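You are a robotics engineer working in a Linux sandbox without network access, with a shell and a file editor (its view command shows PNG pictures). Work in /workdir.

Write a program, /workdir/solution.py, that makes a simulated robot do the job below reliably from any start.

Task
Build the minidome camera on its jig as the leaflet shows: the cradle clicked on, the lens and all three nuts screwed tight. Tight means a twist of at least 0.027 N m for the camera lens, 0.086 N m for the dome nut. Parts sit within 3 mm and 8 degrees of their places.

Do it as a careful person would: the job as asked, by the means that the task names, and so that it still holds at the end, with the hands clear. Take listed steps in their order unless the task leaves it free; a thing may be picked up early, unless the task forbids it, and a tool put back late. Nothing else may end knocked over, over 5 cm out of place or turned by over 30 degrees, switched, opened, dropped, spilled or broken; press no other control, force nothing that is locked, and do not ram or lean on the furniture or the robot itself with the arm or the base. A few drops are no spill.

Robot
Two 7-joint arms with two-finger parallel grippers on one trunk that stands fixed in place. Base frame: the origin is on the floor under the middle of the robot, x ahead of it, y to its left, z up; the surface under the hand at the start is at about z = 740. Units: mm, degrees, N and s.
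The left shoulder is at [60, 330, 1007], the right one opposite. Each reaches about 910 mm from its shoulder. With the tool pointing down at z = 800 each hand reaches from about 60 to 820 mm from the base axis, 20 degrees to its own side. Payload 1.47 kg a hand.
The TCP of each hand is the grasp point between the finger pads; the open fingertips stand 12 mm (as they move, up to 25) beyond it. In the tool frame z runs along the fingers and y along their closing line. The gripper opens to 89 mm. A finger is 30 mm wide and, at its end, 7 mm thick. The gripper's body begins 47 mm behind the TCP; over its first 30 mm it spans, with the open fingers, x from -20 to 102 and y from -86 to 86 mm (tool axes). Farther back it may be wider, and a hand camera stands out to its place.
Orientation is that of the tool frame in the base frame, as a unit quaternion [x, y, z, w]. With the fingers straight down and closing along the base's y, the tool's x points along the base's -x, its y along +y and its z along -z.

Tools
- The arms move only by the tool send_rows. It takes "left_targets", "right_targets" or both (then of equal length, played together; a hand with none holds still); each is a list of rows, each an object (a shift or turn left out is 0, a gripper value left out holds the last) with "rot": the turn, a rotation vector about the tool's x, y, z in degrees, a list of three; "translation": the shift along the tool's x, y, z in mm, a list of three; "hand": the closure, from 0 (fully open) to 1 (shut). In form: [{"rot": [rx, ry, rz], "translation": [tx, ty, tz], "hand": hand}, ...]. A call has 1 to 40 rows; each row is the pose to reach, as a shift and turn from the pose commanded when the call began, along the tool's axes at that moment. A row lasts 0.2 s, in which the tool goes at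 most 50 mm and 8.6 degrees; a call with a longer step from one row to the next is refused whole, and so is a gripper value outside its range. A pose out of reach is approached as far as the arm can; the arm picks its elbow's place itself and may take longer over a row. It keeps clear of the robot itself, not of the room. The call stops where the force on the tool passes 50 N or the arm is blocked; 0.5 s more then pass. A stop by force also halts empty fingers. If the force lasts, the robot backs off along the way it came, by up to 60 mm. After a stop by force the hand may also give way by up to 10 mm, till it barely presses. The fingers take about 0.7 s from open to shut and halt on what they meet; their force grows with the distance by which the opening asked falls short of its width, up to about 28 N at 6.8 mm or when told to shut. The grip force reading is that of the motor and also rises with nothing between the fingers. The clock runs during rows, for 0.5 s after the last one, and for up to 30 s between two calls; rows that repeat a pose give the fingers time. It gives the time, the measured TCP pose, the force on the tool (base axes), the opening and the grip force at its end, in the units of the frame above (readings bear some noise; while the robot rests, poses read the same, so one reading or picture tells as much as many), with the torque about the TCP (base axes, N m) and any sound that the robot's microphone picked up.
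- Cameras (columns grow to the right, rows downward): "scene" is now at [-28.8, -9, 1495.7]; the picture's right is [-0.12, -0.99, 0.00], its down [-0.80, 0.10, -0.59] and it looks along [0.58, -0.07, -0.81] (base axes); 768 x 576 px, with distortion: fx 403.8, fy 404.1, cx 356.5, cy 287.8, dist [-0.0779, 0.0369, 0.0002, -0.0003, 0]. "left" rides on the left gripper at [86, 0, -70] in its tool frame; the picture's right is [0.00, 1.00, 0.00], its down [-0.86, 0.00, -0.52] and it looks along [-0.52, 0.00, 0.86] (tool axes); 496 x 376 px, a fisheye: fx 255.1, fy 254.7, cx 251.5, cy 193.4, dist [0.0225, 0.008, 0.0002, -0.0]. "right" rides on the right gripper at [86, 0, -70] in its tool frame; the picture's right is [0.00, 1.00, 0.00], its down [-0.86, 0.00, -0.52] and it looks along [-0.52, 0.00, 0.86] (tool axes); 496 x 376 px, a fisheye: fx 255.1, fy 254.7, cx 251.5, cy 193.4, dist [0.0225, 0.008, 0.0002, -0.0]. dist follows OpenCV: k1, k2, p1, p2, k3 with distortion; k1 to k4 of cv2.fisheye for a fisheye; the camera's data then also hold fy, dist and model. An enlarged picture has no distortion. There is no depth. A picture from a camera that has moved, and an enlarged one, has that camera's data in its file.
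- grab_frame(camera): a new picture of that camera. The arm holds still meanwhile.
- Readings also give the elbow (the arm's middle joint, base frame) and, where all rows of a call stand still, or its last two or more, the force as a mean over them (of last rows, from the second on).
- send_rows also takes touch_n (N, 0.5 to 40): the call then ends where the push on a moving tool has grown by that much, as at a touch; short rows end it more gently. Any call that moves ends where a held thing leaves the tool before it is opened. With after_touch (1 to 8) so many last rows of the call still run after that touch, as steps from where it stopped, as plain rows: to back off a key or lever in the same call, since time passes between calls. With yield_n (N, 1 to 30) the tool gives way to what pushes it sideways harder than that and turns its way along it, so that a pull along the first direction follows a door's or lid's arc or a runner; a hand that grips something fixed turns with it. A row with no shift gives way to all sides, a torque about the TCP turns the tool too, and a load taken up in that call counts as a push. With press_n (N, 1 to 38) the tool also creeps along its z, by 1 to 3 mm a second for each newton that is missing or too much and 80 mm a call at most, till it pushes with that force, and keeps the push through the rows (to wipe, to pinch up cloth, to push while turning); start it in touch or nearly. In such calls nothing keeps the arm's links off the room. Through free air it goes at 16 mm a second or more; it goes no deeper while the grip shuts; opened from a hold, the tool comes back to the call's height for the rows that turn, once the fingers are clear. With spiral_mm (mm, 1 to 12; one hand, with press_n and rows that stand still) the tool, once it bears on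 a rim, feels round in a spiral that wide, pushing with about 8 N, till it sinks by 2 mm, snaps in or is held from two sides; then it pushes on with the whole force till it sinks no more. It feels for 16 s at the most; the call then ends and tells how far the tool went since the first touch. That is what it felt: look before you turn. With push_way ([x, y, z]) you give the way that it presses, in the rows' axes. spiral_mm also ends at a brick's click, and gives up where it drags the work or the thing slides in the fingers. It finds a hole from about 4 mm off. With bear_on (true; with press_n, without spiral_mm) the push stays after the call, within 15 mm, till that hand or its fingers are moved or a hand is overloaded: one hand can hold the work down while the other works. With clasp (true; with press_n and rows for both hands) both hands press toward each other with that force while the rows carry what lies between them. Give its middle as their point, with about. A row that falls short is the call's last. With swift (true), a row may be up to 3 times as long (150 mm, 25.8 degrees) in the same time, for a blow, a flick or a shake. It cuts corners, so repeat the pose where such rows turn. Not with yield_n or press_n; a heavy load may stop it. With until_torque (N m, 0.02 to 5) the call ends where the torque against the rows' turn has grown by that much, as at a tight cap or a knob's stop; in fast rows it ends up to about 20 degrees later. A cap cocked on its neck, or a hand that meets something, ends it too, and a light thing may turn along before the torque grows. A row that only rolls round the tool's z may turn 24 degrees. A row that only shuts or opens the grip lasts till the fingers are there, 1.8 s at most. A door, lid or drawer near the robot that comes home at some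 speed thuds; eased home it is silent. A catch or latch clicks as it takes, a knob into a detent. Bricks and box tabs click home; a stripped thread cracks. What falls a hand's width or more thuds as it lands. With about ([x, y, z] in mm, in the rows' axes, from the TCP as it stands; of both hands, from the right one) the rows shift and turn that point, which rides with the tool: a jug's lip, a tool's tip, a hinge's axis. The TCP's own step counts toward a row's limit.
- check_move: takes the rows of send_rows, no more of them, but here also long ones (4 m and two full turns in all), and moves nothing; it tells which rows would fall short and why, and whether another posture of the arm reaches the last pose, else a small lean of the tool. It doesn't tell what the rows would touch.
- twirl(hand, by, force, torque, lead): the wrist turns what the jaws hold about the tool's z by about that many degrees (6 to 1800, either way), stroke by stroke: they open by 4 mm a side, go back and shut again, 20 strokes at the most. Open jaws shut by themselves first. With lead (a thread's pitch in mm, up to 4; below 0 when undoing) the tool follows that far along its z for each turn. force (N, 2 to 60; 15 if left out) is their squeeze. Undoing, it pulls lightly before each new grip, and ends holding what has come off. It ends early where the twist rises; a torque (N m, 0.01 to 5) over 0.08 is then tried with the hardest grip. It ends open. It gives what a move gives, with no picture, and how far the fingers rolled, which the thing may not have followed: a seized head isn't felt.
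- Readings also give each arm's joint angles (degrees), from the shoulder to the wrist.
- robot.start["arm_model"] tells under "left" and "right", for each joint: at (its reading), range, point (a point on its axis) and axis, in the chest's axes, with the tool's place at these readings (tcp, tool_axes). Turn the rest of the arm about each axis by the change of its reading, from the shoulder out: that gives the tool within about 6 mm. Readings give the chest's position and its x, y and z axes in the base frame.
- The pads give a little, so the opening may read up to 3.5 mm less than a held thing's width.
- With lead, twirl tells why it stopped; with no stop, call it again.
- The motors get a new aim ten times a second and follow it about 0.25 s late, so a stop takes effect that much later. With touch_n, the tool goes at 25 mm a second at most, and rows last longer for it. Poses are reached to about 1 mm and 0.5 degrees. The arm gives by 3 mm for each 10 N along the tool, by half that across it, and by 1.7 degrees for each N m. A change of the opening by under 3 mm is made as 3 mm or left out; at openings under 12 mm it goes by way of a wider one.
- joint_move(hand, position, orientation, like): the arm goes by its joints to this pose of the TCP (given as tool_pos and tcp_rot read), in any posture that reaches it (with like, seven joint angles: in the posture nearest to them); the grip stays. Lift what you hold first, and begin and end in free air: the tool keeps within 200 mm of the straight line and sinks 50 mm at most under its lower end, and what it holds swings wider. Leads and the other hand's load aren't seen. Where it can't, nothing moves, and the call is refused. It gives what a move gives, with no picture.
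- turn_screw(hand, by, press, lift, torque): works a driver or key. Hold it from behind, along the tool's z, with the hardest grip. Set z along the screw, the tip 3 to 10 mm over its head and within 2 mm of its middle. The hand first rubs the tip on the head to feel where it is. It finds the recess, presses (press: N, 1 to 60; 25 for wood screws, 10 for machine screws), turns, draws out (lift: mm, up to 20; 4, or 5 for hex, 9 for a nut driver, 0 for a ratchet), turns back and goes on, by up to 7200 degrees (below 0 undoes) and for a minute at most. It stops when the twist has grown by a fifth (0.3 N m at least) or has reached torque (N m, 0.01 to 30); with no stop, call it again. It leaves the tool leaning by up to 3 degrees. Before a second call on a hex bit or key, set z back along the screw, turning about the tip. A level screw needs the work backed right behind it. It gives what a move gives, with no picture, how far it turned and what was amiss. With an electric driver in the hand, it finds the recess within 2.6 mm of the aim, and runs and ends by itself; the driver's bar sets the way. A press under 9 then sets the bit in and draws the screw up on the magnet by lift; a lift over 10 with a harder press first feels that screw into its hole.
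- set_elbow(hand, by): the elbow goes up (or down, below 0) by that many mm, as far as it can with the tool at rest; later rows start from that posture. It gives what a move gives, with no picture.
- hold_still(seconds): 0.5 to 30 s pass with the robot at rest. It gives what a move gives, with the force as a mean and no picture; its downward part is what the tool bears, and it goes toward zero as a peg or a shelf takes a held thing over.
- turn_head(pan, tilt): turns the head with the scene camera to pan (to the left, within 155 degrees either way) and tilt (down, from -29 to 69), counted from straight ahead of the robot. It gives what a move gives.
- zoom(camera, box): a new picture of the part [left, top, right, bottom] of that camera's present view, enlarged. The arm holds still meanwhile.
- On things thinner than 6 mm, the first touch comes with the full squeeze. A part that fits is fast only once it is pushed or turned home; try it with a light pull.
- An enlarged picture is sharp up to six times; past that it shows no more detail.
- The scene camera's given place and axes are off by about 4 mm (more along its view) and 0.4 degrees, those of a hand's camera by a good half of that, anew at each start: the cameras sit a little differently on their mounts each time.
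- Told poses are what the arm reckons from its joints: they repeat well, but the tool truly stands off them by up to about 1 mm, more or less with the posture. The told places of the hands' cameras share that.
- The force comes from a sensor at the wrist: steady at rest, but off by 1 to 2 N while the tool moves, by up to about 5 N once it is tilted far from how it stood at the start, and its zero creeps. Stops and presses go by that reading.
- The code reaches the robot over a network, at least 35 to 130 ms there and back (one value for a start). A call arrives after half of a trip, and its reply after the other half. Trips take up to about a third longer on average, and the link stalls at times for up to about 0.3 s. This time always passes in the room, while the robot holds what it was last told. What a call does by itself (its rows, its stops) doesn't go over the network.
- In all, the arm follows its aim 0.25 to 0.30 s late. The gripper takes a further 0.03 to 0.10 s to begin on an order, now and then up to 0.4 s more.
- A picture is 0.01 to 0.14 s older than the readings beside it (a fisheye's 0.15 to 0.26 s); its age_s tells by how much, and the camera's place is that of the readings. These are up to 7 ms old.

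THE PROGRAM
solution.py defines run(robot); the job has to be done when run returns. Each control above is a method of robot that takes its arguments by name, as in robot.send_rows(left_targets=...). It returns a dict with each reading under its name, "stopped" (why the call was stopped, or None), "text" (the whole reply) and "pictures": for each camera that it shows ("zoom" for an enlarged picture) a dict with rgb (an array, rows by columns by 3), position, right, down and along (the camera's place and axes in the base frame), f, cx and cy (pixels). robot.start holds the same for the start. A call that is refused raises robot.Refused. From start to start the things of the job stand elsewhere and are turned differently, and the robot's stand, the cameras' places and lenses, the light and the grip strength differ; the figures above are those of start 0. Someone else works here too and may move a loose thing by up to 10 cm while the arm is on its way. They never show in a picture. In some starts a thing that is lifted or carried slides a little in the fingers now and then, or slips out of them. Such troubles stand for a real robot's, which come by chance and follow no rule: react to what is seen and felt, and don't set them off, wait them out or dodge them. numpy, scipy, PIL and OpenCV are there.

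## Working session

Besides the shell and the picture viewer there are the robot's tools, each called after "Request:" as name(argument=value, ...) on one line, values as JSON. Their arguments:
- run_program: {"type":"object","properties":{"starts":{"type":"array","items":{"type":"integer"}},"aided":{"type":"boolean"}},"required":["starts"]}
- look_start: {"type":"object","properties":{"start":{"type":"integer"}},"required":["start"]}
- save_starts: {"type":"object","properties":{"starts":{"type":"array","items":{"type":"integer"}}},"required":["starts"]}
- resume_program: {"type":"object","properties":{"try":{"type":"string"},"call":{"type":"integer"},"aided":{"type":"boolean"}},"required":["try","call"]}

Start 0 reads:
t: 0.0
left_tool_pos: [448.5, 115.3, 992.1]
left_tcp_rot: [-0.002, 1.0, 0.0, 0.0]
left_force: [0.0, 0.0, 0.0]
left_ft_torque: [0.0, 0.0, 0.0]
left_width: 88.7
left_finger_force: 0.0
left_joint angles: [25.9, -5.8, 2.9, 119.1, 0.3, 66.6, -151.2]
left_elbow: [79.1, 317.8, 1304.1]
right_tool_pos: [407.0, -220.0, 1085.2]
right_tcp_rot: [0.0, 1.0, 0.0, 0.0]
right_force: [0.0, 0.0, 0.0]
right_ft_torque: [0.0, 0.0, 0.0]
right_width: 88.7
right_finger_force: 0.1
right_joint angles: [20.4, -22.1, -2.2, 119.3, -0.8, 82.7, -161.6]
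right_elbow: [3.0, -353.2, 1298.0]
chest position: [0.0, -0.0, 1007.0]
chest axes: [[1.0, 0.0, 0.0], [0.0, 1.0, 0.0], [0.0, 0.0, 1.0]]
head pan, tilt: [-7.0, 54.1]
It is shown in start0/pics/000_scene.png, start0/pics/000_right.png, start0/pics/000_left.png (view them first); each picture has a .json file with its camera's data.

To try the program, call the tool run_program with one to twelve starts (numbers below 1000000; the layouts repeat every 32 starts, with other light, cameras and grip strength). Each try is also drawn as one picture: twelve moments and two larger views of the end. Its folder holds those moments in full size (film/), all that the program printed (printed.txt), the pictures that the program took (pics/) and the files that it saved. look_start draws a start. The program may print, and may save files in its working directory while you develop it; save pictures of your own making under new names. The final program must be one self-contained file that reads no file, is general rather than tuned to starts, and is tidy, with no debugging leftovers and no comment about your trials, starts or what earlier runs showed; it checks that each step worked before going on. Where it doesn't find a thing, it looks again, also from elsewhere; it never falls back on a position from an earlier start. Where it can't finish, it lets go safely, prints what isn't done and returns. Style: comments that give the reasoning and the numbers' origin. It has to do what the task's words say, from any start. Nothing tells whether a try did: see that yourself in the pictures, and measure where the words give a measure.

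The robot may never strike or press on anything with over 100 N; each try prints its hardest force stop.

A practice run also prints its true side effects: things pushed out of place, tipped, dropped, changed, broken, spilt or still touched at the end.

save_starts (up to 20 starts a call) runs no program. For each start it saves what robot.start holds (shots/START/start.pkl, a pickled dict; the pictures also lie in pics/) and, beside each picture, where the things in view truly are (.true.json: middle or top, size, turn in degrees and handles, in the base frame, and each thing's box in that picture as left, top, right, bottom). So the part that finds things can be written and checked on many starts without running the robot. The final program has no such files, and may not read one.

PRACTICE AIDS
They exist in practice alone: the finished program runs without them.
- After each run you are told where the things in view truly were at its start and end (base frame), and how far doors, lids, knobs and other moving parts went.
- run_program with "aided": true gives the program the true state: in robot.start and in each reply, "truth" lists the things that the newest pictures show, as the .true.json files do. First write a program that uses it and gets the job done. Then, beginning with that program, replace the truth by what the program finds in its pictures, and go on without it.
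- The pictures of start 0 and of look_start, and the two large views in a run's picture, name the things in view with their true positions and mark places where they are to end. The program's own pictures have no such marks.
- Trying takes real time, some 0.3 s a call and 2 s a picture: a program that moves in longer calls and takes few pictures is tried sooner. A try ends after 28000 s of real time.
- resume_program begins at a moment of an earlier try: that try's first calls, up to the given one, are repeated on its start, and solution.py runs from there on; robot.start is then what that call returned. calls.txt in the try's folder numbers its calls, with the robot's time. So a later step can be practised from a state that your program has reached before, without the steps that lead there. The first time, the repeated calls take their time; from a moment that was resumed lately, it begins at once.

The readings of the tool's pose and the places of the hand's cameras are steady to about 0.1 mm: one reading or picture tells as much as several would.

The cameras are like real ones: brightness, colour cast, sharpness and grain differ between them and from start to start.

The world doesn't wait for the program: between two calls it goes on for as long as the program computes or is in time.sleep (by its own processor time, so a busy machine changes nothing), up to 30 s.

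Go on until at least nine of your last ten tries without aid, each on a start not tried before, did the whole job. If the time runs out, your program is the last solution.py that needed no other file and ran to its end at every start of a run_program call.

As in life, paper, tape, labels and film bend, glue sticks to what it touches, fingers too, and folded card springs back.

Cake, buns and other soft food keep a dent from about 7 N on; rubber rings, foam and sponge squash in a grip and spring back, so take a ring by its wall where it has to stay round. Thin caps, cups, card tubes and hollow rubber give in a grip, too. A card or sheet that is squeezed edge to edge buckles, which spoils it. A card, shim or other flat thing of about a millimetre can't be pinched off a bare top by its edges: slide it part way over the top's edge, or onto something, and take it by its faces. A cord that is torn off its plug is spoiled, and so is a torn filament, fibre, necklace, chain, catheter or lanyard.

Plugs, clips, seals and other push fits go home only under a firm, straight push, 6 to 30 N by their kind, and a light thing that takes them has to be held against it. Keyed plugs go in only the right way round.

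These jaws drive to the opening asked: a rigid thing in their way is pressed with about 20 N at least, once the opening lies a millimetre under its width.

```bash
cd /workdir; ls -laR . | head -60; nproc; free -g; python3 -c "import cv2, scipy, numpy; print(cv2.__version__, scipy.__version__, numpy.__version__)"; pip list 2>/dev/null
```

```text
.:
total 16
drwxr-xr-x  4 agent agent 4096 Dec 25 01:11 .
drwxr-xr-x 22 root  root  4096 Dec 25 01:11 ..
drwxr-xr-x  2 agent agent 4096 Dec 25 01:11 pics
drwxr-xr-x  3 agent agent 4096 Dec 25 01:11 start0

./pics:
total 8
drwxr-xr-x 2 agent agent 4096 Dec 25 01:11 .
drwxr-xr-x 4 agent agent 4096 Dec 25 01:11 ..

./start0:
total 12
drwxr-xr-x 3 agent agent 4096 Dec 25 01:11 .
drwxr-xr-x 4 agent agent 4096 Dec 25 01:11 ..
drwxr-xr-x 2 agent agent 4096 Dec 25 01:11 pics

./start0/pics:
total 1184
drwxr-xr-x 2 agent agent   4096 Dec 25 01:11 .
drwxr-xr-x 3 agent agent   4096 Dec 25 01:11 ..
-rw-r--r-- 1 agent agent    266 Jan  1  1970 000_left.json
-rw-r--r-- 1 agent agent 237328 Jan  1  1970 000_left.png
-rw-r--r-- 1 agent agent    268 Jan  1  1970 000_right.json
-rw-r--r-- 1 agent agent 283234 Jan  1  1970 000_right.png
-rw-r--r-- 1 agent agent    275 Jan  1  1970 000_scene.json
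-rw-r--r-- 1 agent agent 665357 Jan  1  1970 000_scene.png
2
               total        used        free      shared  buff/cache   available
Mem:               3           0           3           0           0           3
Swap:              0           0           0
4.12.0 1.16.1 2.3.5
```

View /workdir/start0/pics/000_scene.png

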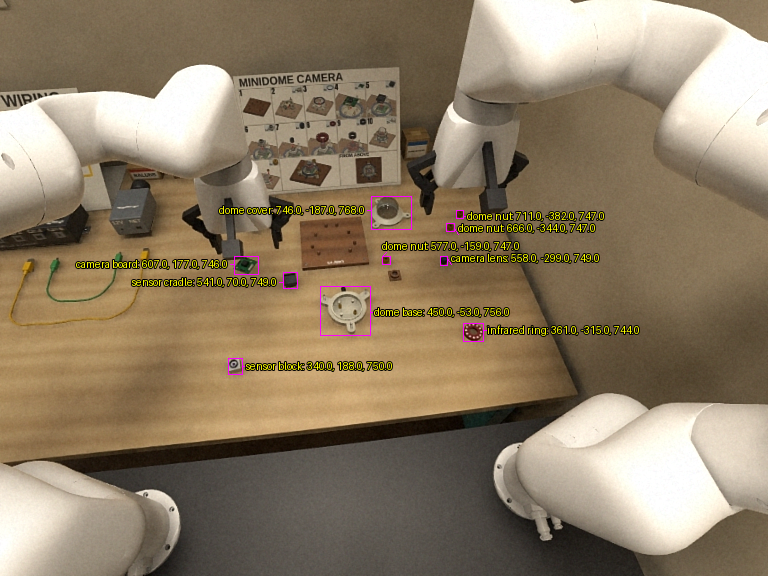

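View /workdir/start0/pics/000_right.png

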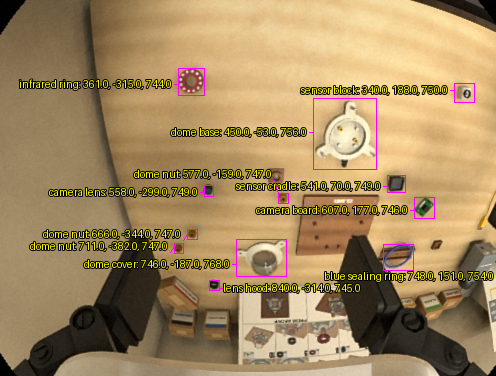

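View /workdir/start0/pics/000_left.png

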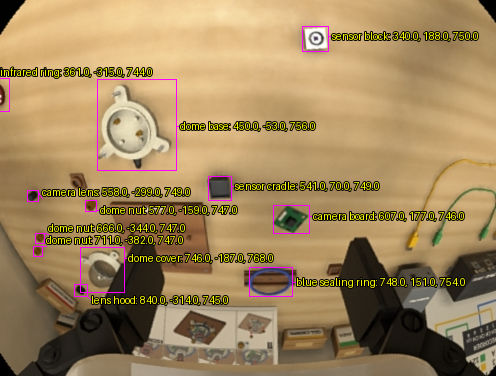

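Request:
save_starts(starts=[0,1,2,3,4,5,6,7,8,9,10,11,12,13,14,15])

```text
shots/0: start.pkl, pics/000_scene.true.json, pics/000_right.true.json, pics/000_left.true.json
shots/1: start.pkl, pics/000_scene.true.json, pics/000_right.true.json, pics/000_left.true.json
shots/2: start.pkl, pics/000_scene.true.json, pics/000_right.true.json, pics/000_left.true.json
shots/3: start.pkl, pics/000_scene.true.json, pics/000_right.true.json, pics/000_left.true.json
shots/4: start.pkl, pics/000_scene.true.json, pics/000_right.true.json, pics/000_left.true.json
shots/5: start.pkl, pics/000_scene.true.json, pics/000_right.true.json, pics/000_left.true.json
shots/6: start.pkl, pics/000_scene.true.json, pics/000_right.true.json, pics/000_left.true.json
shots/7: start.pkl, pics/000_scene.true.json, pics/000_right.true.json, pics/000_left.true.json
shots/8: start.pkl, pics/000_scene.true.json, pics/000_right.true.json, pics/000_left.true.json
shots/9: start.pkl, pics/000_scene.true.json, pics/000_right.true.json, pics/000_left.true.json
shots/10: start.pkl, pics/000_scene.true.json, pics/000_right.true.json, pics/000_left.true.json
shots/11: start.pkl, pics/000_scene.true.json, pics/000_right.true.json, pics/000_left.true.json
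shots/12: start.pkl, pics/000_scene.true.json, pics/000_right.true.json, pics/000_left.true.json
shots/13: start.pkl, pics/000_scene.true.json, pics/000_right.true.json, pics/000_left.true.json
shots/14: start.pkl, pics/000_scene.true.json, pics/000_right.true.json, pics/000_left.true.json
shots/15: start.pkl, pics/000_scene.true.json, pics/000_right.true.json, pics/000_left.true.json
```

```bash
cd /workdir; cat start0/pics/*.json; ls -R shots | head -30; cat shots/0/pics/*scene.true.json; python3 -c "
import pickle
d=pickle.load(open('shots/0/start.pkl','rb'))
for k,v in d.items():
    if k!='pictures': print(k, v)
    else:
        for c,p in v.items(): print(c, {a:(b if a!='rgb' else b.shape) for a,b in p.items()})
"
```

```text
{"position": [363.5, 114.8, 1061.7], "right": [-0.0017, 1.0, -0.0008], "down": [0.8558, 0.0019, 0.5172], "along": [0.5172, 0.0002, -0.8558], "f": 255.1, "cx": 251.5, "cy": 193.4, "fy": 254.7, "dist": [0.0225, 0.008, 0.0002, -0.0], "model": "fisheye", "age_s": 0.224}{"position": [322.2, -220.3, 1155.2], "right": [0.0015, 1.0, -0.0006], "down": [0.8553, -0.0009, 0.5181], "along": [0.5181, -0.0013, -0.8553], "f": 255.1, "cx": 251.5, "cy": 193.4, "fy": 254.7, "dist": [0.0225, 0.008, 0.0002, -0.0], "model": "fisheye", "age_s": 0.181}{"position": [-28.8, -9.0, 1495.7], "right": [-0.1225, -0.9925, 0.0], "down": [-0.8044, 0.0993, -0.5858], "along": [0.5814, -0.0718, -0.8105], "f": 403.8, "cx": 356.5, "cy": 287.8, "fy": 404.1, "dist": [-0.0779, 0.0369, 0.0002, -0.0003, 0], "model": "radial", "age_s": 0.024}shots:
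0
1
10
11
12
13
14
15
2
3
4
5
6
7
8
9

shots/0:
pics
start.pkl

shots/0/pics:
000_left.json
000_left.png
000_left.true.json
000_right.json
000_right.png
000_right.true.json
000_scene.json
{"time_s": 0.0, "things": [{"name": "dome base", "centre": [450.0, -53.0, 756.0], "size": [112.0, 122.0, 31.0], "yaw": 93.0, "tilt": 0, "foot_top_z": [740.0, 771.0], "box": [320, 286, 370, 335]}, {"name": "blue sealing ring", "centre": [748.0, 151.0, 754.0], "size": [82.0, 82.0, 4.0], "yaw": -90.0, "tilt": 0, "foot_top_z": [752.0, 756.0]}, {"name": "camera board", "centre": [607.0, 177.0, 746.0], "size": [42.0, 42.0, 12.0], "yaw": -30.0, "tilt": 0, "foot_top_z": [740.0, 752.0], "box": [234, 256, 258, 274]}, {"name": "sensor block", "centre": [340.0, 188.0, 750.0], "size": [24.0, 24.0, 20.0], "yaw": 99.0, "tilt": 0, "foot_top_z": [740.0, 760.0], "box": [228, 358, 242, 374]}, {"name": "infrared ring", "centre": [361.0, -315.0, 744.0], "size": [40.0, 40.0, 8.0], "yaw": -104.0, "tilt": 0, "foot_top_z": [740.0, 748.0], "box": [463, 323, 483, 341]}, {"name": "lens hood", "centre": [840.0, -314.0, 745.0], "size": [25.0, 25.0, 11.0], "yaw": -23.0, "tilt": 0, "foot_top_z": [740.0, 751.0]}, {"name": "dome cover", "centre": [746.0, -187.0, 768.0], "size": [111.0, 105.0, 56.0], "yaw": -73.0, "tilt": 0, "foot_top_z": [740.0, 795.0], "box": [371, 196, 411, 229]}, {"name": "sensor cradle", "centre": [541.0, 70.0, 749.0], "size": [30.0, 30.0, 19.0], "yaw": 94.0, "tilt": 0, "foot_top_z": [740.0, 759.0], "box": [283, 272, 297, 288]}, {"name": "camera lens", "centre": [558.0, -299.0, 749.0], "size": [16.0, 16.0, 18.0], "yaw": 53.0, "tilt": 0, "foot_top_z": [740.0, 758.0], "box": [440, 256, 447, 265]}, {"name": "dome nut", "centre": [711.0, -382.0, 747.0], "size": [17.0, 16.0, 14.0], "yaw": -92.0, "tilt":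 0, "foot_top_z": [740.0, 754.0], "box": [456, 210, 463, 218]}, {"name": "dome nut", "centre": [666.0, -344.0, 747.0], "size": [17.0, 16.0, 14.0], "yaw": -66.0, "tilt": 0, "foot_top_z": [740.0, 754.0], "box": [446, 223, 454, 231]}, {"name": "dome nut", "centre": [577.0, -159.0, 747.0], "size": [17.0, 16.0, 14.0], "yaw": 57.0, "tilt": 0, "foot_top_z": [740.0, 754.0], "box": [382, 256, 390, 264]}]}stopped None
text t: 0.0
left_tool_pos: [448.5, 115.3, 992.1]
left_tcp_rot: [-0.002, 1.0, 0.0, 0.0]
left_force: [0.0, 0.0, 0.0]
left_ft_torque: [0.0, 0.0, 0.0]
left_width: 88.7
left_finger_force: 0.0
left_joint angles: [25.9, -5.8, 2.9, 119.1, 0.3, 66.6, -151.2]
left_elbow: [79.1, 317.8, 1304.1]
right_tool_pos: [407.0, -220.0, 1085.2]
right_tcp_rot: [0.0, 1.0, 0.0, 0.0]
right_force: [0.0, 0.0, 0.0]
right_ft_torque: [0.0, 0.0, 0.0]
right_width: 88.7
right_finger_force: 0.1
right_joint angles: [20.4, -22.1, -2.2, 119.3, -0.8, 82.7, -161.6]
right_elbow: [3.0, -353.2, 1298.0]
chest position: [0.0, -0.0, 1007.0]
chest axes: [[1.0, 0.0, 0.0], [0.0, 1.0, 0.0], [0.0, 0.0, 1.0]]
head pan, tilt: [-7.0, 54.1]
t 0.0
left_tool_pos [448.5, 115.3, 992.1]
left_tcp_rot [-0.002, 1.0, 0.0, 0.0]
left_force [0.0, 0.0, 0.0]
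left_ft_torque [0.0, 0.0, 0.0]
left_width 88.7
left_finger_force 0.0
left_joint angles [25.9, -5.8, 2.9, 119.1, 0.3, 66.6, -151.2]
left_elbow [79.1, 317.8, 1304.1]
right_tool_pos [407.0, -220.0, 1085.2]
right_tcp_rot [0.0, 1.0, 0.0, 0.0]
right_force [0.0, 0.0, 0.0]
right_ft_torque [0.0, 0.0, 0.0]
right_width 88.7
right_finger_force 0.1
right_joint angles [20.4, -22.1, -2.2, 119.3, -0.8, 82.7, -161.6]
right_elbow [3.0, -353.2, 1298.0]
chest position [0.0, -0.0, 1007.0]
chest axes [[1.0, 0.0, 0.0], [0.0, 1.0, 0.0], [0.0, 0.0, 1.0]]
head pan, tilt [-7.0, 54.1]
scene {'position': array([ -28.8,   -9. , 1495.7]), 'right': array([-0.1225, -0.9925,  0.    ]), 'down': array([-0.8044,  0.0993, -0.5858]), 'along': array([ 0.5814, -0.0718, -0.8105]), 'f': 403.8, 'cx': 356.5, 'cy': 287.8, 'fy': 404.1, 'dist': array([-0.0779,  0.0369,  0.0002, -0.0003,  0.    ]), 'model': 'radial', 'age_s': 0.024, 'rgb': (576, 768, 3)}
right {'position': array([ 322.2, -220.3, 1155.2]), 'right': array([ 1.5e-03,  1.0e+00, -6.0e-04]), 'down': array([ 0.8553, -0.0009,  0.5181]), 'along': array([ 0.5181, -0.0013, -0.8553]), 'f': 255.1, 'cx': 251.5, 'cy': 193.4, 'fy': 254.7, 'dist': array([ 0.0225,  0.008 ,  0.0002, -0.    ]), 'model': 'fisheye', 'age_s': 0.181, 'rgb': (376, 496, 3)}
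left {'position': array([ 363.5,  114.8, 1061.7]), 'right': array([-1.7e-03,  1.0e+00, -8.0e-04]), 'down': array([0.8558, 0.0019, 0.5172]), 'along': array([ 5.172e-01,  2.000e-04, -8.558e-01]), 'f': 255.1, 'cx': 251.5, 'cy': 193.4, 'fy': 254.7, 'dist': array([ 0.0225,  0.008 ,  0.0002, -0.    ]), 'model': 'fisheye', 'age_s': 0.224, 'rgb': (376, 496, 3)}
arm_model {'left': {'at': [25.86, -5.76, 2.93, 119.15, 0.32, 66.62, -151.18], 'range': [[-175.0, 175.0], [-116.0, 118.0], [-175.0, 175.0], [-3.0, 181.0], [-175.0, 175.0], [-95.0, 178.0], [-175.0, 175.0]], 'point': [[60.0, 330.0, 0.0], [60.0, 330.0, 0.0], [33.5, 342.8, 291.5], [79.3, 317.7, 296.8], [382.0, 151.8, 231.9], [382.0, 151.8, 231.9], [448.6, 115.4, 134.9]], 'axis': [[0.0, 0.0, -1.0], [0.4361, 0.8999, 0.0], [0.0904, -0.0438, -0.9949], [0.4813, 0.8765, 0.0051], [-0.8055, 0.44, 0.397], [0.4794, 0.8776, -0.0001], [0.0002, -0.0001, 1.0]], 'slides': [False, False, False, False, False, False, False], 'tcp': [448.6, 115.4, -14.9], 'tool_axes': [[-1.0, -0.003, 0.0002], [-0.003, 1.0, 0.0001], [-0.0002, 0.0001, -1.0]]}, 'right': {'at': [20.36, -22.1, -2.22, 119.32, -0.84, 82.75, -161.59], 'range': [[-175.0, 175.0], [-116.0, 118.0], [-175.0, 175.0], [-3.0, 181.0], [-175.0, 175.0], [-95.0, 178.0], [-175.0, 175.0]], 'point': [[60.0, -330.0, 0.0], [60.0, -330.0, 0.0], [-43.4, -368.4, 271.5], [2.9, -353.4, 291.2], [334.9, -244.0, 325.0], [334.9, -244.0, 325.0], [407.0, -220.0, 228.0]], 'axis': [[0.0, 0.0, 1.0], [-0.348, 0.9375, 0.0], [-0.3528, -0.1309, 0.9265], [-0.3141, 0.9493, 0.0146], [0.9412, 0.3134, -0.1259], [-0.3159, 0.9488, 0.0], [0.0003, 0.0001, -1.0]], 'slides': [False, False, False, False, False, False, False], 'tcp': [407.1, -220.0, 78.2], 'tool_axes': [[-1.0, -0.0001, -0.0003], [-0.0001, 1.0, 0.0001], [0.0003, 0.0001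, -1.0]]}}
```

```bash
cd /workdir; python3 -c "
import pickle, cv2, numpy as np
for g in range(4):
    ims=[pickle.load(open(f'shots/{i}/start.pkl','rb'))['pictures']['scene']['rgb'] for i in range(g*4,g*4+4)]
    m=np.vstack([np.hstack(ims[:2]),np.hstack(ims[2:])])
    cv2.imwrite(f'pics/m{g}.png',m[:,:,::-1])
"
python3 - <<'E'
import json,glob
for i in range(16):
    T={}
    for f in glob.glob(f'/workdir/shots/{i}/pics/*.true.json'):
        for t in json.load(open(f))['things']:
            T[(t['name'],tuple(t['centre']))]=t
    print(i, '; '.join(f"{t['name']} {t['centre'][0]:.0f},{t['centre'][1]:.0f},{t['foot_top_z'][0]:.0f} y{t['yaw']:.0f}" for t in T.values()))
E
```

```text
0 dome base 450,-53,740 y93; blue sealing ring 748,151,752 y-90; camera board 607,177,740 y-30; sensor block 340,188,740 y99; infrared ring 361,-315,740 y-104; lens hood 840,-314,740 y-23; dome cover 746,-187,740 y-73; sensor cradle 541,70,740 y94; camera lens 558,-299,740 y53; dome nut 711,-382,740 y-92; dome nut 666,-344,740 y-66; dome nut 577,-159,740 y57
1 dome base 396,86,740 y-75; blue sealing ring 748,151,752 y-90; camera board 621,213,740 y15; sensor block 529,334,740 y-146; infrared ring 788,-149,740 y-62; lens hood 493,-310,740 y61; dome cover 673,-210,740 y-100; sensor cradle 562,255,740 y90; camera lens 668,105,740 y149; dome nut 776,-362,740 y165; dome nut 506,-361,740 y90; dome nut 579,-405,740 y-21
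2 dome base 613,140,740 y-105; blue sealing ring 748,151,752 y-90; camera board 649,291,740 y-125; sensor block 410,-2,740 y89; infrared ring 484,-208,740 y-78; lens hood 459,-21,740 y-96; dome cover 735,-265,740 y50; sensor cradle 777,10,740 y45; camera lens 510,138,740 y-172; dome nut 501,-130,740 y-13; dome nut 764,-47,740 y-26; dome nut 537,-248,740 y145
3 dome base 533,124,740 y-172; blue sealing ring 749,54,752 y-90; camera board 727,242,740 y-41; sensor block 498,243,740 y104; infrared ring 568,-350,740 y-137; lens hood 488,-488,740 y-18; dome cover 739,-337,740 y-2; sensor cradle 635,92,740 y-57; camera lens 559,-491,740 y4; dome nut 525,-179,740 y168; dome nut 427,-387,740 y-61; dome nut 643,-346,740 y151
4 dome base 468,176,740 y24; blue sealing ring 748,151,752 y-90; camera board 601,299,740 y20; sensor block 712,318,740 y134; infrared ring 583,-279,740 y165; lens hood 597,-203,740 y-90; dome cover 734,-204,740 y42; sensor cradle 788,45,740 y-40; camera lens 471,-197,740 y25; dome nut 715,-323,740 y37; dome nut 820,-315,740 y-156; dome nut 608,-160,740 y-93
5 dome base 503,317,740 y-5; blue sealing ring 748,101,752 y-90; camera board 665,-66,751 y-120; sensor block 379,78,740 y-92; infrared ring 677,-370,740 y120; lens hood 456,-346,740 y19; dome cover 689,-269,740 y-88; sensor cradle 622,160,740 y160; camera lens 427,-297,740 y-110; dome nut 593,-443,740 y131; dome nut 769,-81,740 y-152; dome nut 804,-173,740 y-64; yellow network plug 661,376,740 y-90Traceback (most recent call last):
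  File "<stdin>", line 7, in <module>
  File "<stdin>", line 7, in <genexpr>
KeyError: 'foot_top_z'
```

View /workdir/pics/m0.png

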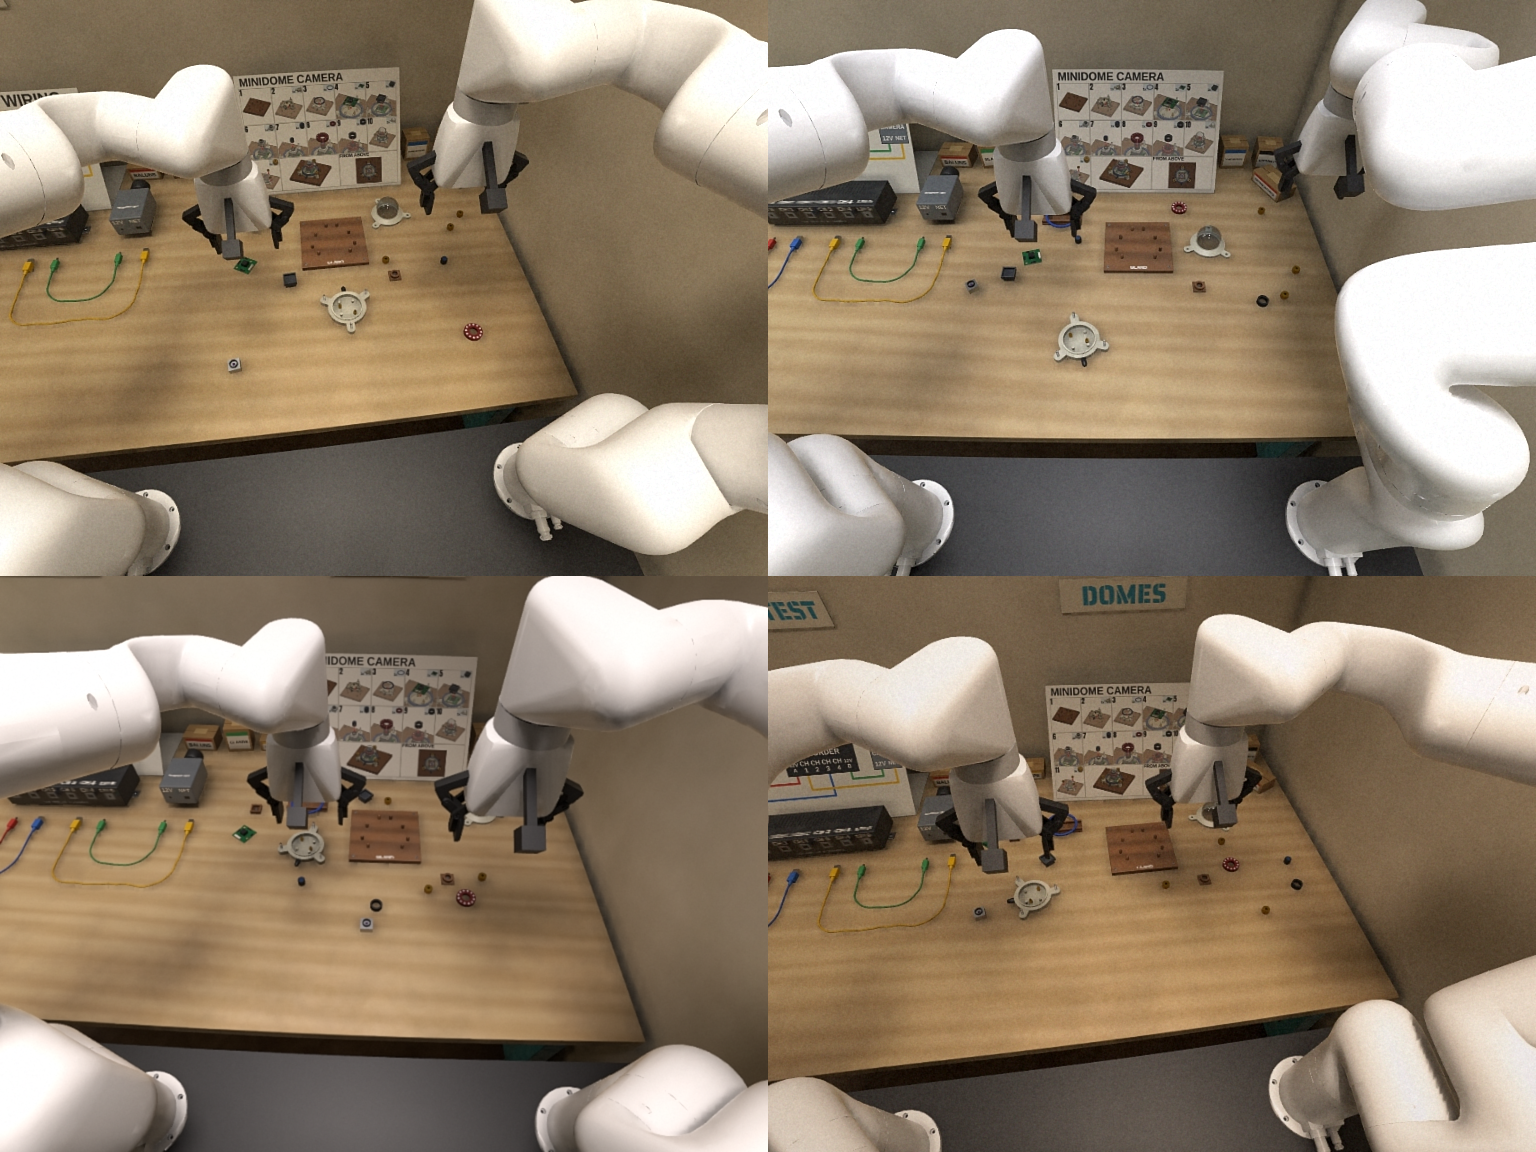

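View /workdir/pics/m1.png

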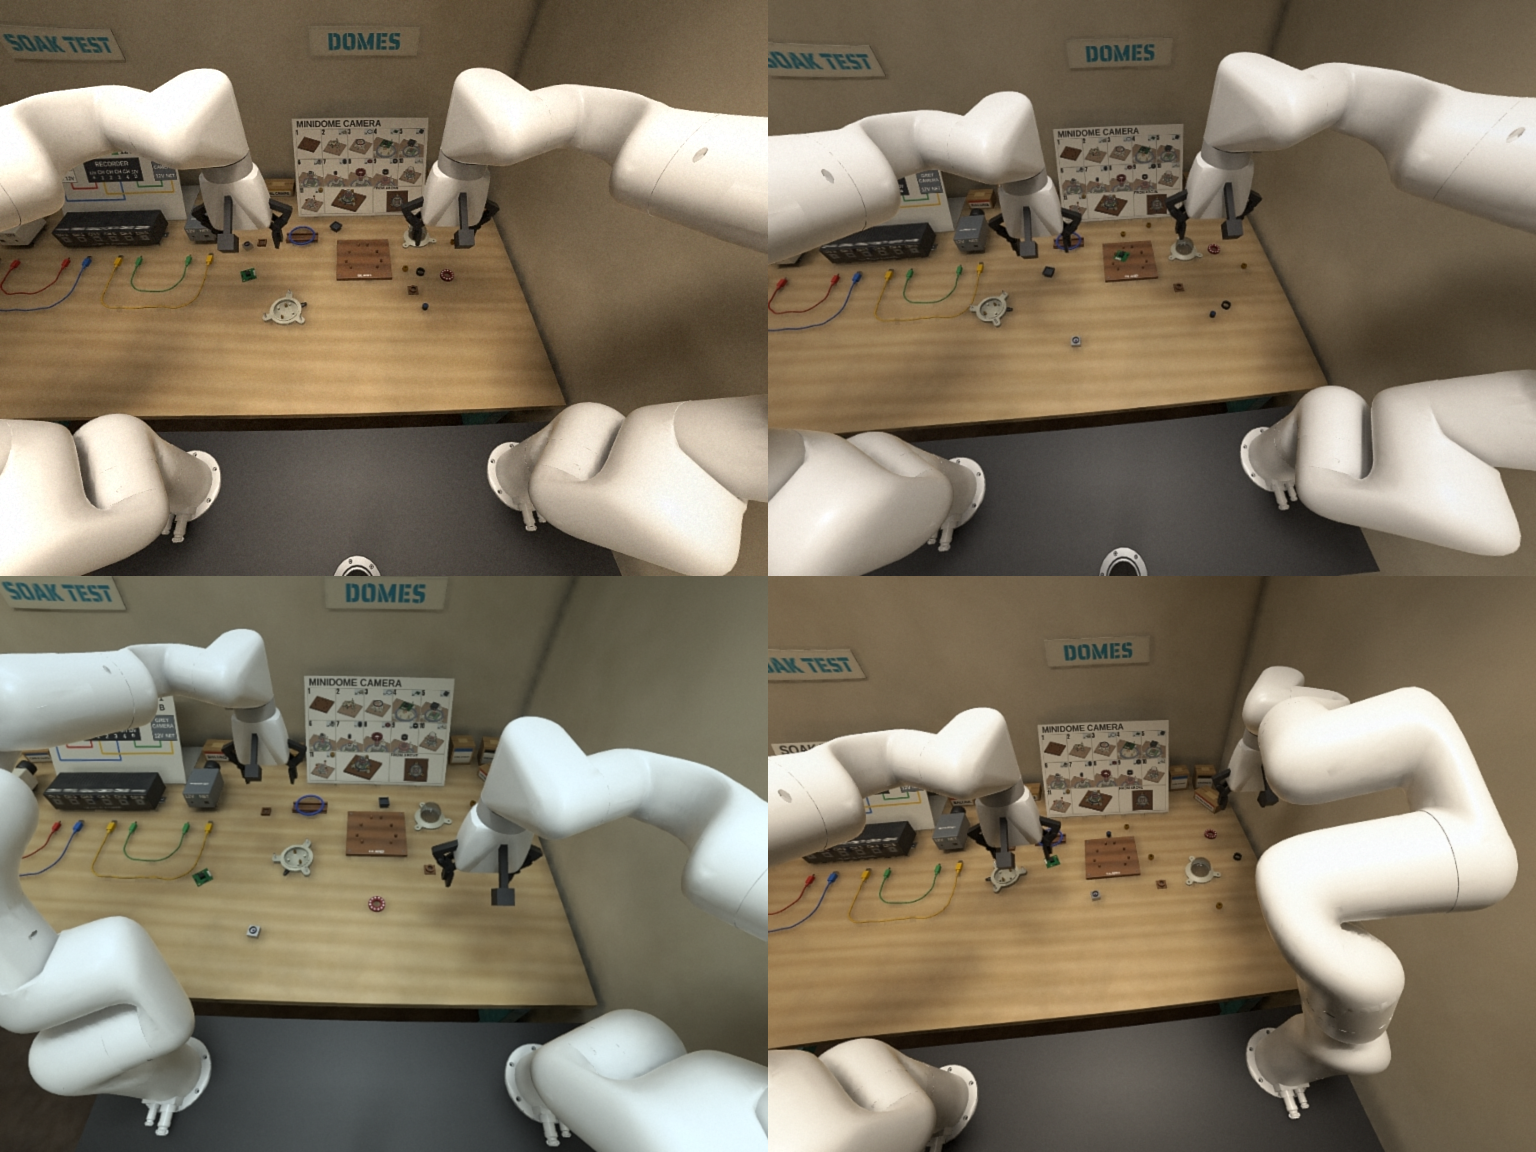

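```bash
cd /workdir; python3 - <<'E'
import json,glob
for i in range(6,16):
    T={}
    for f in glob.glob(f'/workdir/shots/{i}/pics/*.true.json'):
        for t in json.load(open(f))['things']:
            if 'foot_top_z' not in t: print(t); continue
            T[(t['name'],tuple(t['centre']))]=t
    print(i, '; '.join(f"{t['name']} {t['centre'][0]:.0f},{t['centre'][1]:.0f},{t['foot_top_z'][0]:.0f} y{t['yaw']:.0f}" for t in T.values()))
E
mkdir -p dev
cat > dev/base.py <<'E'
import numpy as np, cv2, pickle, time
from scipy.spatial.transform import Rotation as Rot

def down(yaw):
    return Rot.from_euler('z', yaw, degrees=True) * Rot.from_quat([0, 1, 0, 0])

class R:
    def __init__(s, robot):
        s.r = robot; s.last = robot.start
        s.cmd = {h: s.pose(h) for h in ('left', 'right')}
    def pose(s, h):
        return np.array(s.last[h + '_tool_pos'], float), Rot.from_quat(s.last[h + '_tcp_rot'])
    def rows(s, h, p, q, hand=None, step=45., ang=8., hold=0):
        p0, q0 = s.cmd[h]
        d = q0.inv().apply(np.array(p, float) - p0); rv = (q0.inv() * q).as_rotvec(degrees=True)
        n = int(max(1, np.ceil(np.linalg.norm(d) / step), np.ceil(np.linalg.norm(rv) / ang)))
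        rows = [{'translation': list(map(float, d * k / n)), 'rot': list(map(float, rv * k / n))} for k in range(1, n + 1)]
        rows += [dict(rows[-1]) for _ in range(hold)]
        if hand is not None:
            for r in rows: r['hand'] = hand
        return rows
    def move(s, h, p, q, hand=None, step=45., ang=8., hold=0, **kw):
        rows = s.rows(h, p, q, hand, step, ang, hold)
        s.last = s.r.send_rows(**{h + '_targets': rows}, **kw)
        s.cmd[h] = (np.array(p, float), q)
        if s.last['stopped']:
            s.cmd[h] = s.pose(h); print('STOP', s.last['stopped'])
        return s.last
def save(name, pic):
    cv2.imwrite(name + '.png', pic['rgb'][:, :, ::-1])
    pickle.dump(pic, open(name + '.pkl', 'wb'))
E
cat dev/base.py - > solution.py <<'E'

def run(robot):
    r = R(robot)
    o = r.move('left', [450, 380, 1000], down(0)); print(o['text']); print(o.keys(), o['pictures'].keys())
    o = r.move('right', [400, -380, 1000], down(0)); print(o['text'])
    o = robot.turn_head(pan=-7, tilt=35); print(o['text']); print(o['pictures'].keys())
    o = robot.grab_frame(camera='scene'); print(o['text'])
    save('head', o['pictures']['scene'])
    o = robot.turn_head(pan=-7, tilt=54.1)
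    o = robot.zoom(camera='scene', box=[225, 60, 410, 200]); print(o['text'])
    print({k: (v if k != 'rgb' else v.shape) for k, v in o['pictures']['zoom'].items()})
    save('leaf', o['pictures']['zoom'])
    o = robot.zoom(camera='scene', box=[280, 195, 420, 300]); save('jig', o['pictures']['zoom'])
    # hand camera at the leaflet
    q = down(0) * Rot.from_euler('y', -45, degrees=True)
    o = r.move('right', [700, -120, 930], q); print(o['text'])
    o = robot.grab_frame(camera='right'); save('hand', o['pictures']['right'])
    for i, b in enumerate([[0,0,496,376],[124, 94, 372, 282]]):
        o = robot.zoom(camera='right', box=b); print(o['text']); save('hz%d' % i, o['pictures']['zoom'])
        print({k: (v if k != 'rgb' else v.shape) for k, v in o['pictures']['zoom'].items()})
E
```

```text
{'name': 'green power lead', 'centre': [579.0, 569.0, 743.0], 'corners': [[566.0, 631.0, 742.0], [558.0, 513.0, 742.0], [639.0, 491.0, 746.0], [639.0, 646.0, 746.0]], 'top_z': 746.0, 'box': [123, 257, 184, 285]}
{'name': 'green power lead', 'centre': [579.0, 569.0, 743.0], 'corners': [[566.0, 631.0, 742.0], [558.0, 513.0, 742.0], [639.0, 491.0, 746.0], [639.0, 646.0, 746.0]], 'top_z': 746.0, 'box': [505, 223, 541, 255]}
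{'name': 'green power lead', 'centre': [579.0, 569.0, 743.0], 'corners': [[566.0, 631.0, 742.0], [558.0, 513.0, 742.0], [639.0, 491.0, 746.0], [639.0, 646.0, 746.0]], 'top_z': 746.0, 'box': [433, 98, 508, 166]}
6 dome base 560,166,740 y-116; blue sealing ring 748,151,752 y-90; camera board 498,400,740 y37; sensor block 346,238,740 y-8; infrared ring 428,-38,740 y-78; lens hood 740,-408,740 y-11; dome cover 711,-201,740 y166; sensor cradle 766,-62,740 y95; camera lens 575,-239,740 y60; dome nut 771,-323,740 y-145; dome nut 538,-298,740 y-86; dome nut 588,-428,740 y-105; yellow network plug 661,426,740 y-90; green power plug 660,491,740 y-90; leaflet 949,-40,740 y-91
7 dome base 612,276,740 y-171; blue sealing ring 748,151,752 y-90; camera board 657,143,740 y-162; sensor block 510,16,740 y-171; infrared ring 716,-371,740 y-55; lens hood 609,-427,740 y-142; dome cover 562,-304,740 y161; sensor cradle 786,363,740 y-117; camera lens 746,-39,740 y49; dome nut 634,-159,740 y99; dome nut 439,-316,740 y-79; dome nut 776,-100,740 y46; drying sachet carton 878,-414,740 y-152; yellow network plug 662,426,740 y-90
{'name': 'green power lead', 'centre': [579.0, 469.0, 743.0], 'corners': [[566.0, 531.0, 742.0], [558.0, 413.0, 742.0], [639.0, 391.0, 746.0], [639.0, 546.0, 746.0]], 'top_z': 746.0, 'box': [98, 279, 165, 314]}
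{'name': 'green power lead', 'centre': [579.0, 469.0, 743.0], 'corners': [[566.0, 531.0, 742.0], [558.0, 413.0, 742.0], [639.0, 391.0, 746.0], [639.0, 546.0, 746.0]], 'top_z': 746.0, 'box': [547, 169, 553, 184]}
{'name': 'green power lead', 'centre': [579.0, 469.0, 743.0], 'corners': [[566.0, 531.0, 742.0], [558.0, 413.0, 742.0], [639.0, 391.0, 746.0], [639.0, 546.0, 746.0]], 'top_z': 746.0, 'box': [379, 186, 449, 232]}
8 dome base 450,67,740 y-60; blue sealing ring 748,51,752 y-90; camera board 786,-145,740 y-24; sensor block 773,174,740 y-13; infrared ring 612,-433,740 y110; lens hood 671,-509,740 y128; dome cover 481,-96,740 y-105; sensor cradle 595,121,740 y71; camera lens 667,41,740 y-22; dome nut 769,-257,740 y96; dome nut 746,-296,740 y-86; dome nut 691,-351,740 y100; yellow network plug 662,326,740 y-90; green power plug 660,391,740 y-90; drying sachet carton 878,-514,740 y-152
9 dome base 433,50,740 y47; blue sealing ring 748,151,752 y-90; camera board 638,239,740 y103; sensor block 572,186,740 y-63; infrared ring 608,-360,740 y-81; lens hood 801,-297,740 y-92; dome cover 719,-185,740 y17; sensor cradle 567,288,740 y131; camera lens 681,-287,740 y-120; dome nut 615,-276,740 y-51; dome nut 773,-74,740 y107; dome nut 585,-197,740 y45; yellow network plug 662,426,740 y-90; green power plug 660,491,740 y-90
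10 dome base 508,143,740 y18; blue sealing ring 748,151,752 y-90; camera board 743,-32,740 y27; sensor block 678,217,740 y3; infrared ring 430,-352,740 y138; lens hood 781,-255,740 y-130; dome cover 655,-227,740 y1; sensor cradle 547,332,740 y-52; camera lens 411,-133,740 y109; dome nut 478,-106,740 y130; dome nut 770,-120,740 y49; dome nut 756,-159,740 y-125; yellow network plug 661,426,740 y-90; green power plug 660,491,740 y-90
11 dome base 459,137,740 y-157; blue sealing ring 748,151,752 y-90; camera board 364,342,740 y88; sensor block 645,305,740 y51; infrared ring 502,10,740 y55; lens hood 568,-304,740 y-144; dome cover 739,-225,740 y98; sensor cradle 661,95,740 y-92; camera lens 796,-25,740 y-89; dome nut 444,-6,740 y9; dome nut 590,-167,740 y-111; dome nut 521,-216,740 y-82; yellow network plug 662,426,740 y-90
12 dome base 472,-34,740 y30; blue sealing ring 748,151,752 y-90; camera board 541,216,740 y100; sensor block 899,297,740 y140; infrared ring 368,-216,740 y171; lens hood 532,-211,740 y138; dome cover 667,-222,740 y-150; sensor cradle 547,146,740 y154; camera lens 508,-264,740 y-40; dome nut 607,-411,740 y-42; dome nut 432,-194,740 y-25; dome nut 758,-348,740 y-180
13 dome base 445,-121,740 y163; blue sealing ring 748,51,752 y-90; camera board 640,147,740 y22; sensor block 657,12,740 y164; infrared ring 600,-416,740 y124; lens hood 664,-342,740 y-33; dome cover 481,-488,740 y-21; sensor cradle 783,253,740 y-76; camera lens 775,-180,740 y104; dome nut 718,-280,740 y-1; dome nut 770,-546,740 y-106; dome nut 586,-261,740 y88; yellow network plug 661,326,740 y-90; drying sachet carton 878,-514,740 y-152
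14 dome base 506,-128,740 y-32; blue sealing ring 798,101,752 y-90; camera board 695,259,740 y92; sensor block 452,100,740 y121; infrared ring 642,-326,740 y173; lens hood 622,-243,740 y145; dome cover 772,-221,740 y30; sensor cradle 501,161,740 y63; camera lens 649,138,740 y-24; dome nut 511,-317,740 y-81; dome nut 483,-382,740 y40; dome nut 709,-340,740 y-114
15 dome base 409,-13,740 y-54; blue sealing ring 748,151,752 y-90; camera board 625,176,740 y-74; sensor block 391,184,740 y-137; infrared ring 383,-158,740 y-162; lens hood 713,-337,740 y-11; dome cover 707,-202,740 y-42; sensor cradle 498,140,740 y20; camera lens 610,-304,740 y-178; dome nut 473,-206,740 y77; dome nut 549,-257,740 y126; dome nut 797,34,740 y-136
```

Request:
run_program(starts=[0], aided=true)

```text
start 0: the program ran to its end; ended at 10 s after 11 calls; force stops 0; side effects: none; picture: runs/002_start0/film.png
truly, at the start (base frame, mm): dome base middle [450.0, -53.0, 756.0], turned 93.0 degrees; blue sealing ring middle [748.0, 151.0, 754.0], turned -90.0 degrees; camera board middle [607.0, 177.0, 746.0], turned -30.0 degrees; sensor block middle [340.0, 188.0, 750.0], turned 99.0 degrees; infrared ring middle [361.0, -315.0, 744.0], turned -104.0 degrees; lens hood middle [840.0, -314.0, 745.0], turned -23.0 degrees; dome cover middle [746.0, -187.0, 768.0], turned -73.0 degrees; sensor cradle middle [541.0, 70.0, 749.0], turned 94.0 degrees; camera lens middle [558.0, -299.0, 749.0], turned 53.0 degrees; dome nut middle [711.0, -382.0, 747.0], turned -92.0 degrees; dome nut middle [666.0, -344.0, 747.0], turned -66.0 degrees; dome nut middle [577.0, -159.0, 747.0], turned 57.0 degrees
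truly, at the end (base frame, mm): dome base middle [450.0, -53.0, 756.0], turned 93.0 degrees; blue sealing ring middle [748.0, 151.0, 754.0], turned -90.0 degrees; camera board middle [607.0, 177.0, 746.0], turned -30.0 degrees; sensor block middle [340.0, 188.0, 750.0], turned 99.0 degrees; infrared ring middle [361.0, -315.0, 744.0], turned -104.0 degrees; lens hood middle [840.0, -314.0, 745.0], turned -23.0 degrees; dome cover middle [746.0, -187.0, 768.0], turned -73.0 degrees; sensor cradle middle [541.0, 70.0, 749.0], turned 94.0 degrees; camera lens middle [558.0, -299.0, 749.0], turned 53.0 degrees; dome nut middle [711.0, -382.0, 747.0], turned -92.0 degrees; dome nut middle [666.0, -344.0, 747.0], turned -66.0 degrees; dome nut middle [577.0, -159.0, 747.0], turned 57.0 degrees; leaflet middle [945.0, -39.0, 873.0], turned -90.0 degrees; yellow network plug middle [662.0, 426.0, 746.0], turned -90.0 degrees; green power lead middle [579.0, 569.0, 743.0]; green power plug middle [660.0, 491.0, 746.0], turned -90.0 degrees
0.0]
left_force: [-0.2, 0.1, 0.0]
left_ft_torque: [-0.01, -0.04, 0.0]
left_width: 88.7
left_finger_force: 0.0
left_joint angles: [36.9, -20.7, -38.9, 127.3, -13.7, 69.7, -175.2]
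left_elbow: [27.2, 396.1, 1295.9]
right_tool_pos: [401.7, -344.0, 1017.9]
right_tcp_rot: [-0.002, 1.0, -0.002, -0.001]
right_force: [0.3, 0.2, 0.2]
right_ft_torque: [-0.03, 0.05, 0.0]
right_width: 88.7
right_finger_force: 0.1
right_joint angles: [16.7, -27.6, -15.8, 133.6, -7.8, 73.3, -175.4]
right_elbow: [-22.9, -370.0, 1290.1]
the right forearm leant on something, up to 30 N
chest position: [0.0, 0.8, 1006.9]
chest axes: [[1.0, 0.0, 0.0], [0.0, 1.0, -0.0009], [0.0, 0.0009, 1.0]]
head pan, tilt: [-7.0, 35.0]
stops so far: 1
dict_keys([])
taken
3.94 times; it has an f, cx and cy of its own
{'position': array([ -28.8,   -7.8, 1495.8]), 'right': array([-1.225e-01, -9.925e-01,  9.000e-04]), 'down': array([-0.8039,  0.0987, -0.5866]), 'along': array([ 0.5821, -0.0726, -0.8099]), 'f': 1592.9, 'cx': 542.4, 'cy': 923.6, 'age_s': 0.035, 'rgb': (576, 768, 3)}
t: 9.9
left_tool_pos: [450.7, 379.4, 1000.1]
left_tcp_rot: [-0.002, 1.0, 0.0, 0.0]
left_force: [-0.1, 0.0, -0.1]
left_ft_torque: [-0.01, -0.02, 0.0]
left_width: 88.7
left_finger_force: 0.0
left_joint angles: [36.9, -20.7, -38.9, 127.3, -13.7, 69.6, -175.2]
left_elbow: [28.1, 396.1, 1296.2]
right_tool_pos: [700.5, -121.8, 930.0]
right_tcp_rot: [-0.001, 0.924, 0.0, 0.383]
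right_force: [0.5, 0.0, -0.2]
right_ft_torque: [0.01, 0.06, 0.0]
right_width: 88.7
right_finger_force: 0.0
right_joint angles: [33.1, 23.6, -18.6, 109.7, -51.8, 7.4, -112.0]
right_elbow: [206.0, -255.0, 1255.1]
right joints allow a turn about the tool's z of: [360.0, -70.0]
the right forearm leant on something, up to 30 N
chest position: [-0.2, -0.1, 1007.1]
chest axes: [[1.0, 0.0, 0.0], [0.0, 1.0, 0.0], [0.0, 0.0, 1.0]]
head pan, tilt: [-7.0, 54.1]
stops so far: 1
0.45 times; it has an f, cx and cy of its own
{'position': array([ 591. , -122. ,  918.7]), 'right': array([ 0.   ,  1.   , -0.001]), 'down': array([0.2387, 0.0011, 0.9711]), 'along': array([ 9.711e-01, -2.000e-04, -2.387e-01]), 'f': 115.6, 'cx': 247.8, 'cy': 247.8, 'age_s': 0.191, 'rgb': (496, 496, 3)}
1.76 times; it has an f, cx and cy of its own
{'position': array([ 591. , -122.1,  918.7]), 'right': array([ 1.0e-04,  1.0e+00, -1.1e-03]), 'down': array([0.2387, 0.0011, 0.9711]), 'along': array([ 9.711e-01, -3.000e-04, -2.387e-01]), 'f': 448.1, 'cx': 256.0, 'cy': 259.7, 'age_s': 0.198, 'rgb': (496, 496, 3)}
```

```bash
cd /workdir; ls runs/002_start0 runs/002_start0/*/; cat runs/002_start0/calls.txt; head -50 runs/002_start0/printed.txt
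```

```text
runs/002_start0:
calls.txt
film
film.png
hand.pkl
hand.png
head.pkl
head.png
hz0.pkl
hz0.png
hz1.pkl
hz1.png
jig.pkl
jig.png
leaf.pkl
leaf.png
pics
printed.txt
solution.py

runs/002_start0/film/:
00_0s.png
01_0s.png
02_5s.png
03_5s.png
04_5s.png
05_5s.png
06_10s.png
07_10s.png
08_10s.png
09_10s.png
10_10s.png
11_10s.png

runs/002_start0/pics/:
000_left.json
000_left.png
000_right.json
000_right.png
000_scene.json
000_scene.png
004_scene.json
004_scene.png
006_zoom.json
006_zoom.png
007_zoom.json
007_zoom.png
009_right.json
009_right.png
011_zoom.json
011_zoom.png
012_zoom.json
012_zoom.png
1 1.8 s send_rows
2 3.5 s send_rows
3 4.9 s turn_head
4 5.0 s grab_frame
5 6.4 s turn_head
6 6.5 s zoom
7 6.7 s zoom
8 9.9 s send_rows
9 10.1 s grab_frame
10 10.2 s zoom
11 10.3 s zoom
t: 1.8
left_tool_pos: [450.9, 380.3, 999.8]
left_tcp_rot: [0.0, 1.0, -0.002, -0.001]
left_force: [-0.2, 0.2, -0.2]
left_ft_torque: [-0.04, -0.02, 0.0]
left_width: 88.7
left_finger_force: 0.1
left_joint angles: [37.1, -20.7, -39.3, 127.3, -13.7, 69.7, -175.5]
left_elbow: [28.0, 395.9, 1295.0]
right_tool_pos: [407.0, -220.3, 1085.1]
right_tcp_rot: [0.0, 1.0, 0.0, 0.0]
right_force: [0.0, 0.0, 0.0]
right_ft_torque: [-0.01, 0.0, -0.02]
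right_width: 88.7
right_finger_force: 0.2
right_joint angles: [20.4, -22.1, -2.2, 119.4, -0.9, 82.7, -161.6]
right_elbow: [3.0, -353.2, 1298.0]
left joints allow a turn about the tool's z of: [40.0, -360.0]
chest position: [0.0, -0.1, 1007.0]
chest axes: [[1.0, 0.0, 0.0], [0.0, 1.0, 0.0], [0.0, 0.0, 1.0]]
head pan, tilt: [-7.0, 54.1]
dict_keys(['stopped', 'text', 't', 'left_tool_pos', 'left_tcp_rot', 'left_force', 'left_ft_torque', 'left_width', 'left_finger_force', 'left_joint angles', 'left_elbow', 'right_tool_pos', 'right_tcp_rot', 'right_force', 'right_ft_torque', 'right_width', 'right_finger_force', 'right_joint angles', 'right_elbow', "left joints allow a turn about the tool's z of", 'chest position', 'chest axes', 'head pan, tilt', 'truth', 'pictures']) dict_keys([])
STOP stopped in row 5 (right hand): the arm was blocked (forearm on something outside); the commanded pose is now the measured one
t: 3.5
left_tool_pos: [451.1, 380.6, 999.4]
left_tcp_rot: [-0.001, 1.0, -0.001, 0.0]
left_force: [-0.2, 0.1, 0.2]
left_ft_torque: [-0.02, -0.02, 0.0]
left_width: 88.7
left_finger_force: 0.1
left_joint angles: [36.9, -20.7, -39.0, 127.3, -13.7, 69.6, -175.2]
left_elbow: [27.2, 396.1, 1295.9]
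right_tool_pos: [402.1, -344.1, 1018.1]
right_tcp_rot: [-0.002, 1.0, -0.001, -0.001]
right_force: [0.0, 0.0, 0.4]
right_ft_torque: [0.02, 0.0, 0.01]
right_width: 88.7
right_finger_force: 0.1
right_joint angles: [16.7, -27.6, -15.9, 133.6, -7.7, 73.3, -175.4]
right_elbow: [-22.9, -370.0, 1290.1]
right joints allow a turn about the tool's z of: [360.0, 0.0]
the right forearm leant on something, up to 31 N
chest position: [0.1, 0.9, 1006.9]
chest axes: [[1.0, 0.0, -0.0001], [0.0, 1.0, -0.0009], [0.0001, 0.0009, 1.0]]
head pan, tilt: [-7.0, 54.1]
stops so far: 1
stopped in row 5 (right hand): the arm was blocked (forearm on something outside); the commanded pose is now the measured one
t: 4.9
left_tool_pos: [451.0, 380.3, 999.8]
left_tcp_rot: [-0.002, 1.0, -0.001, 0.0]
```

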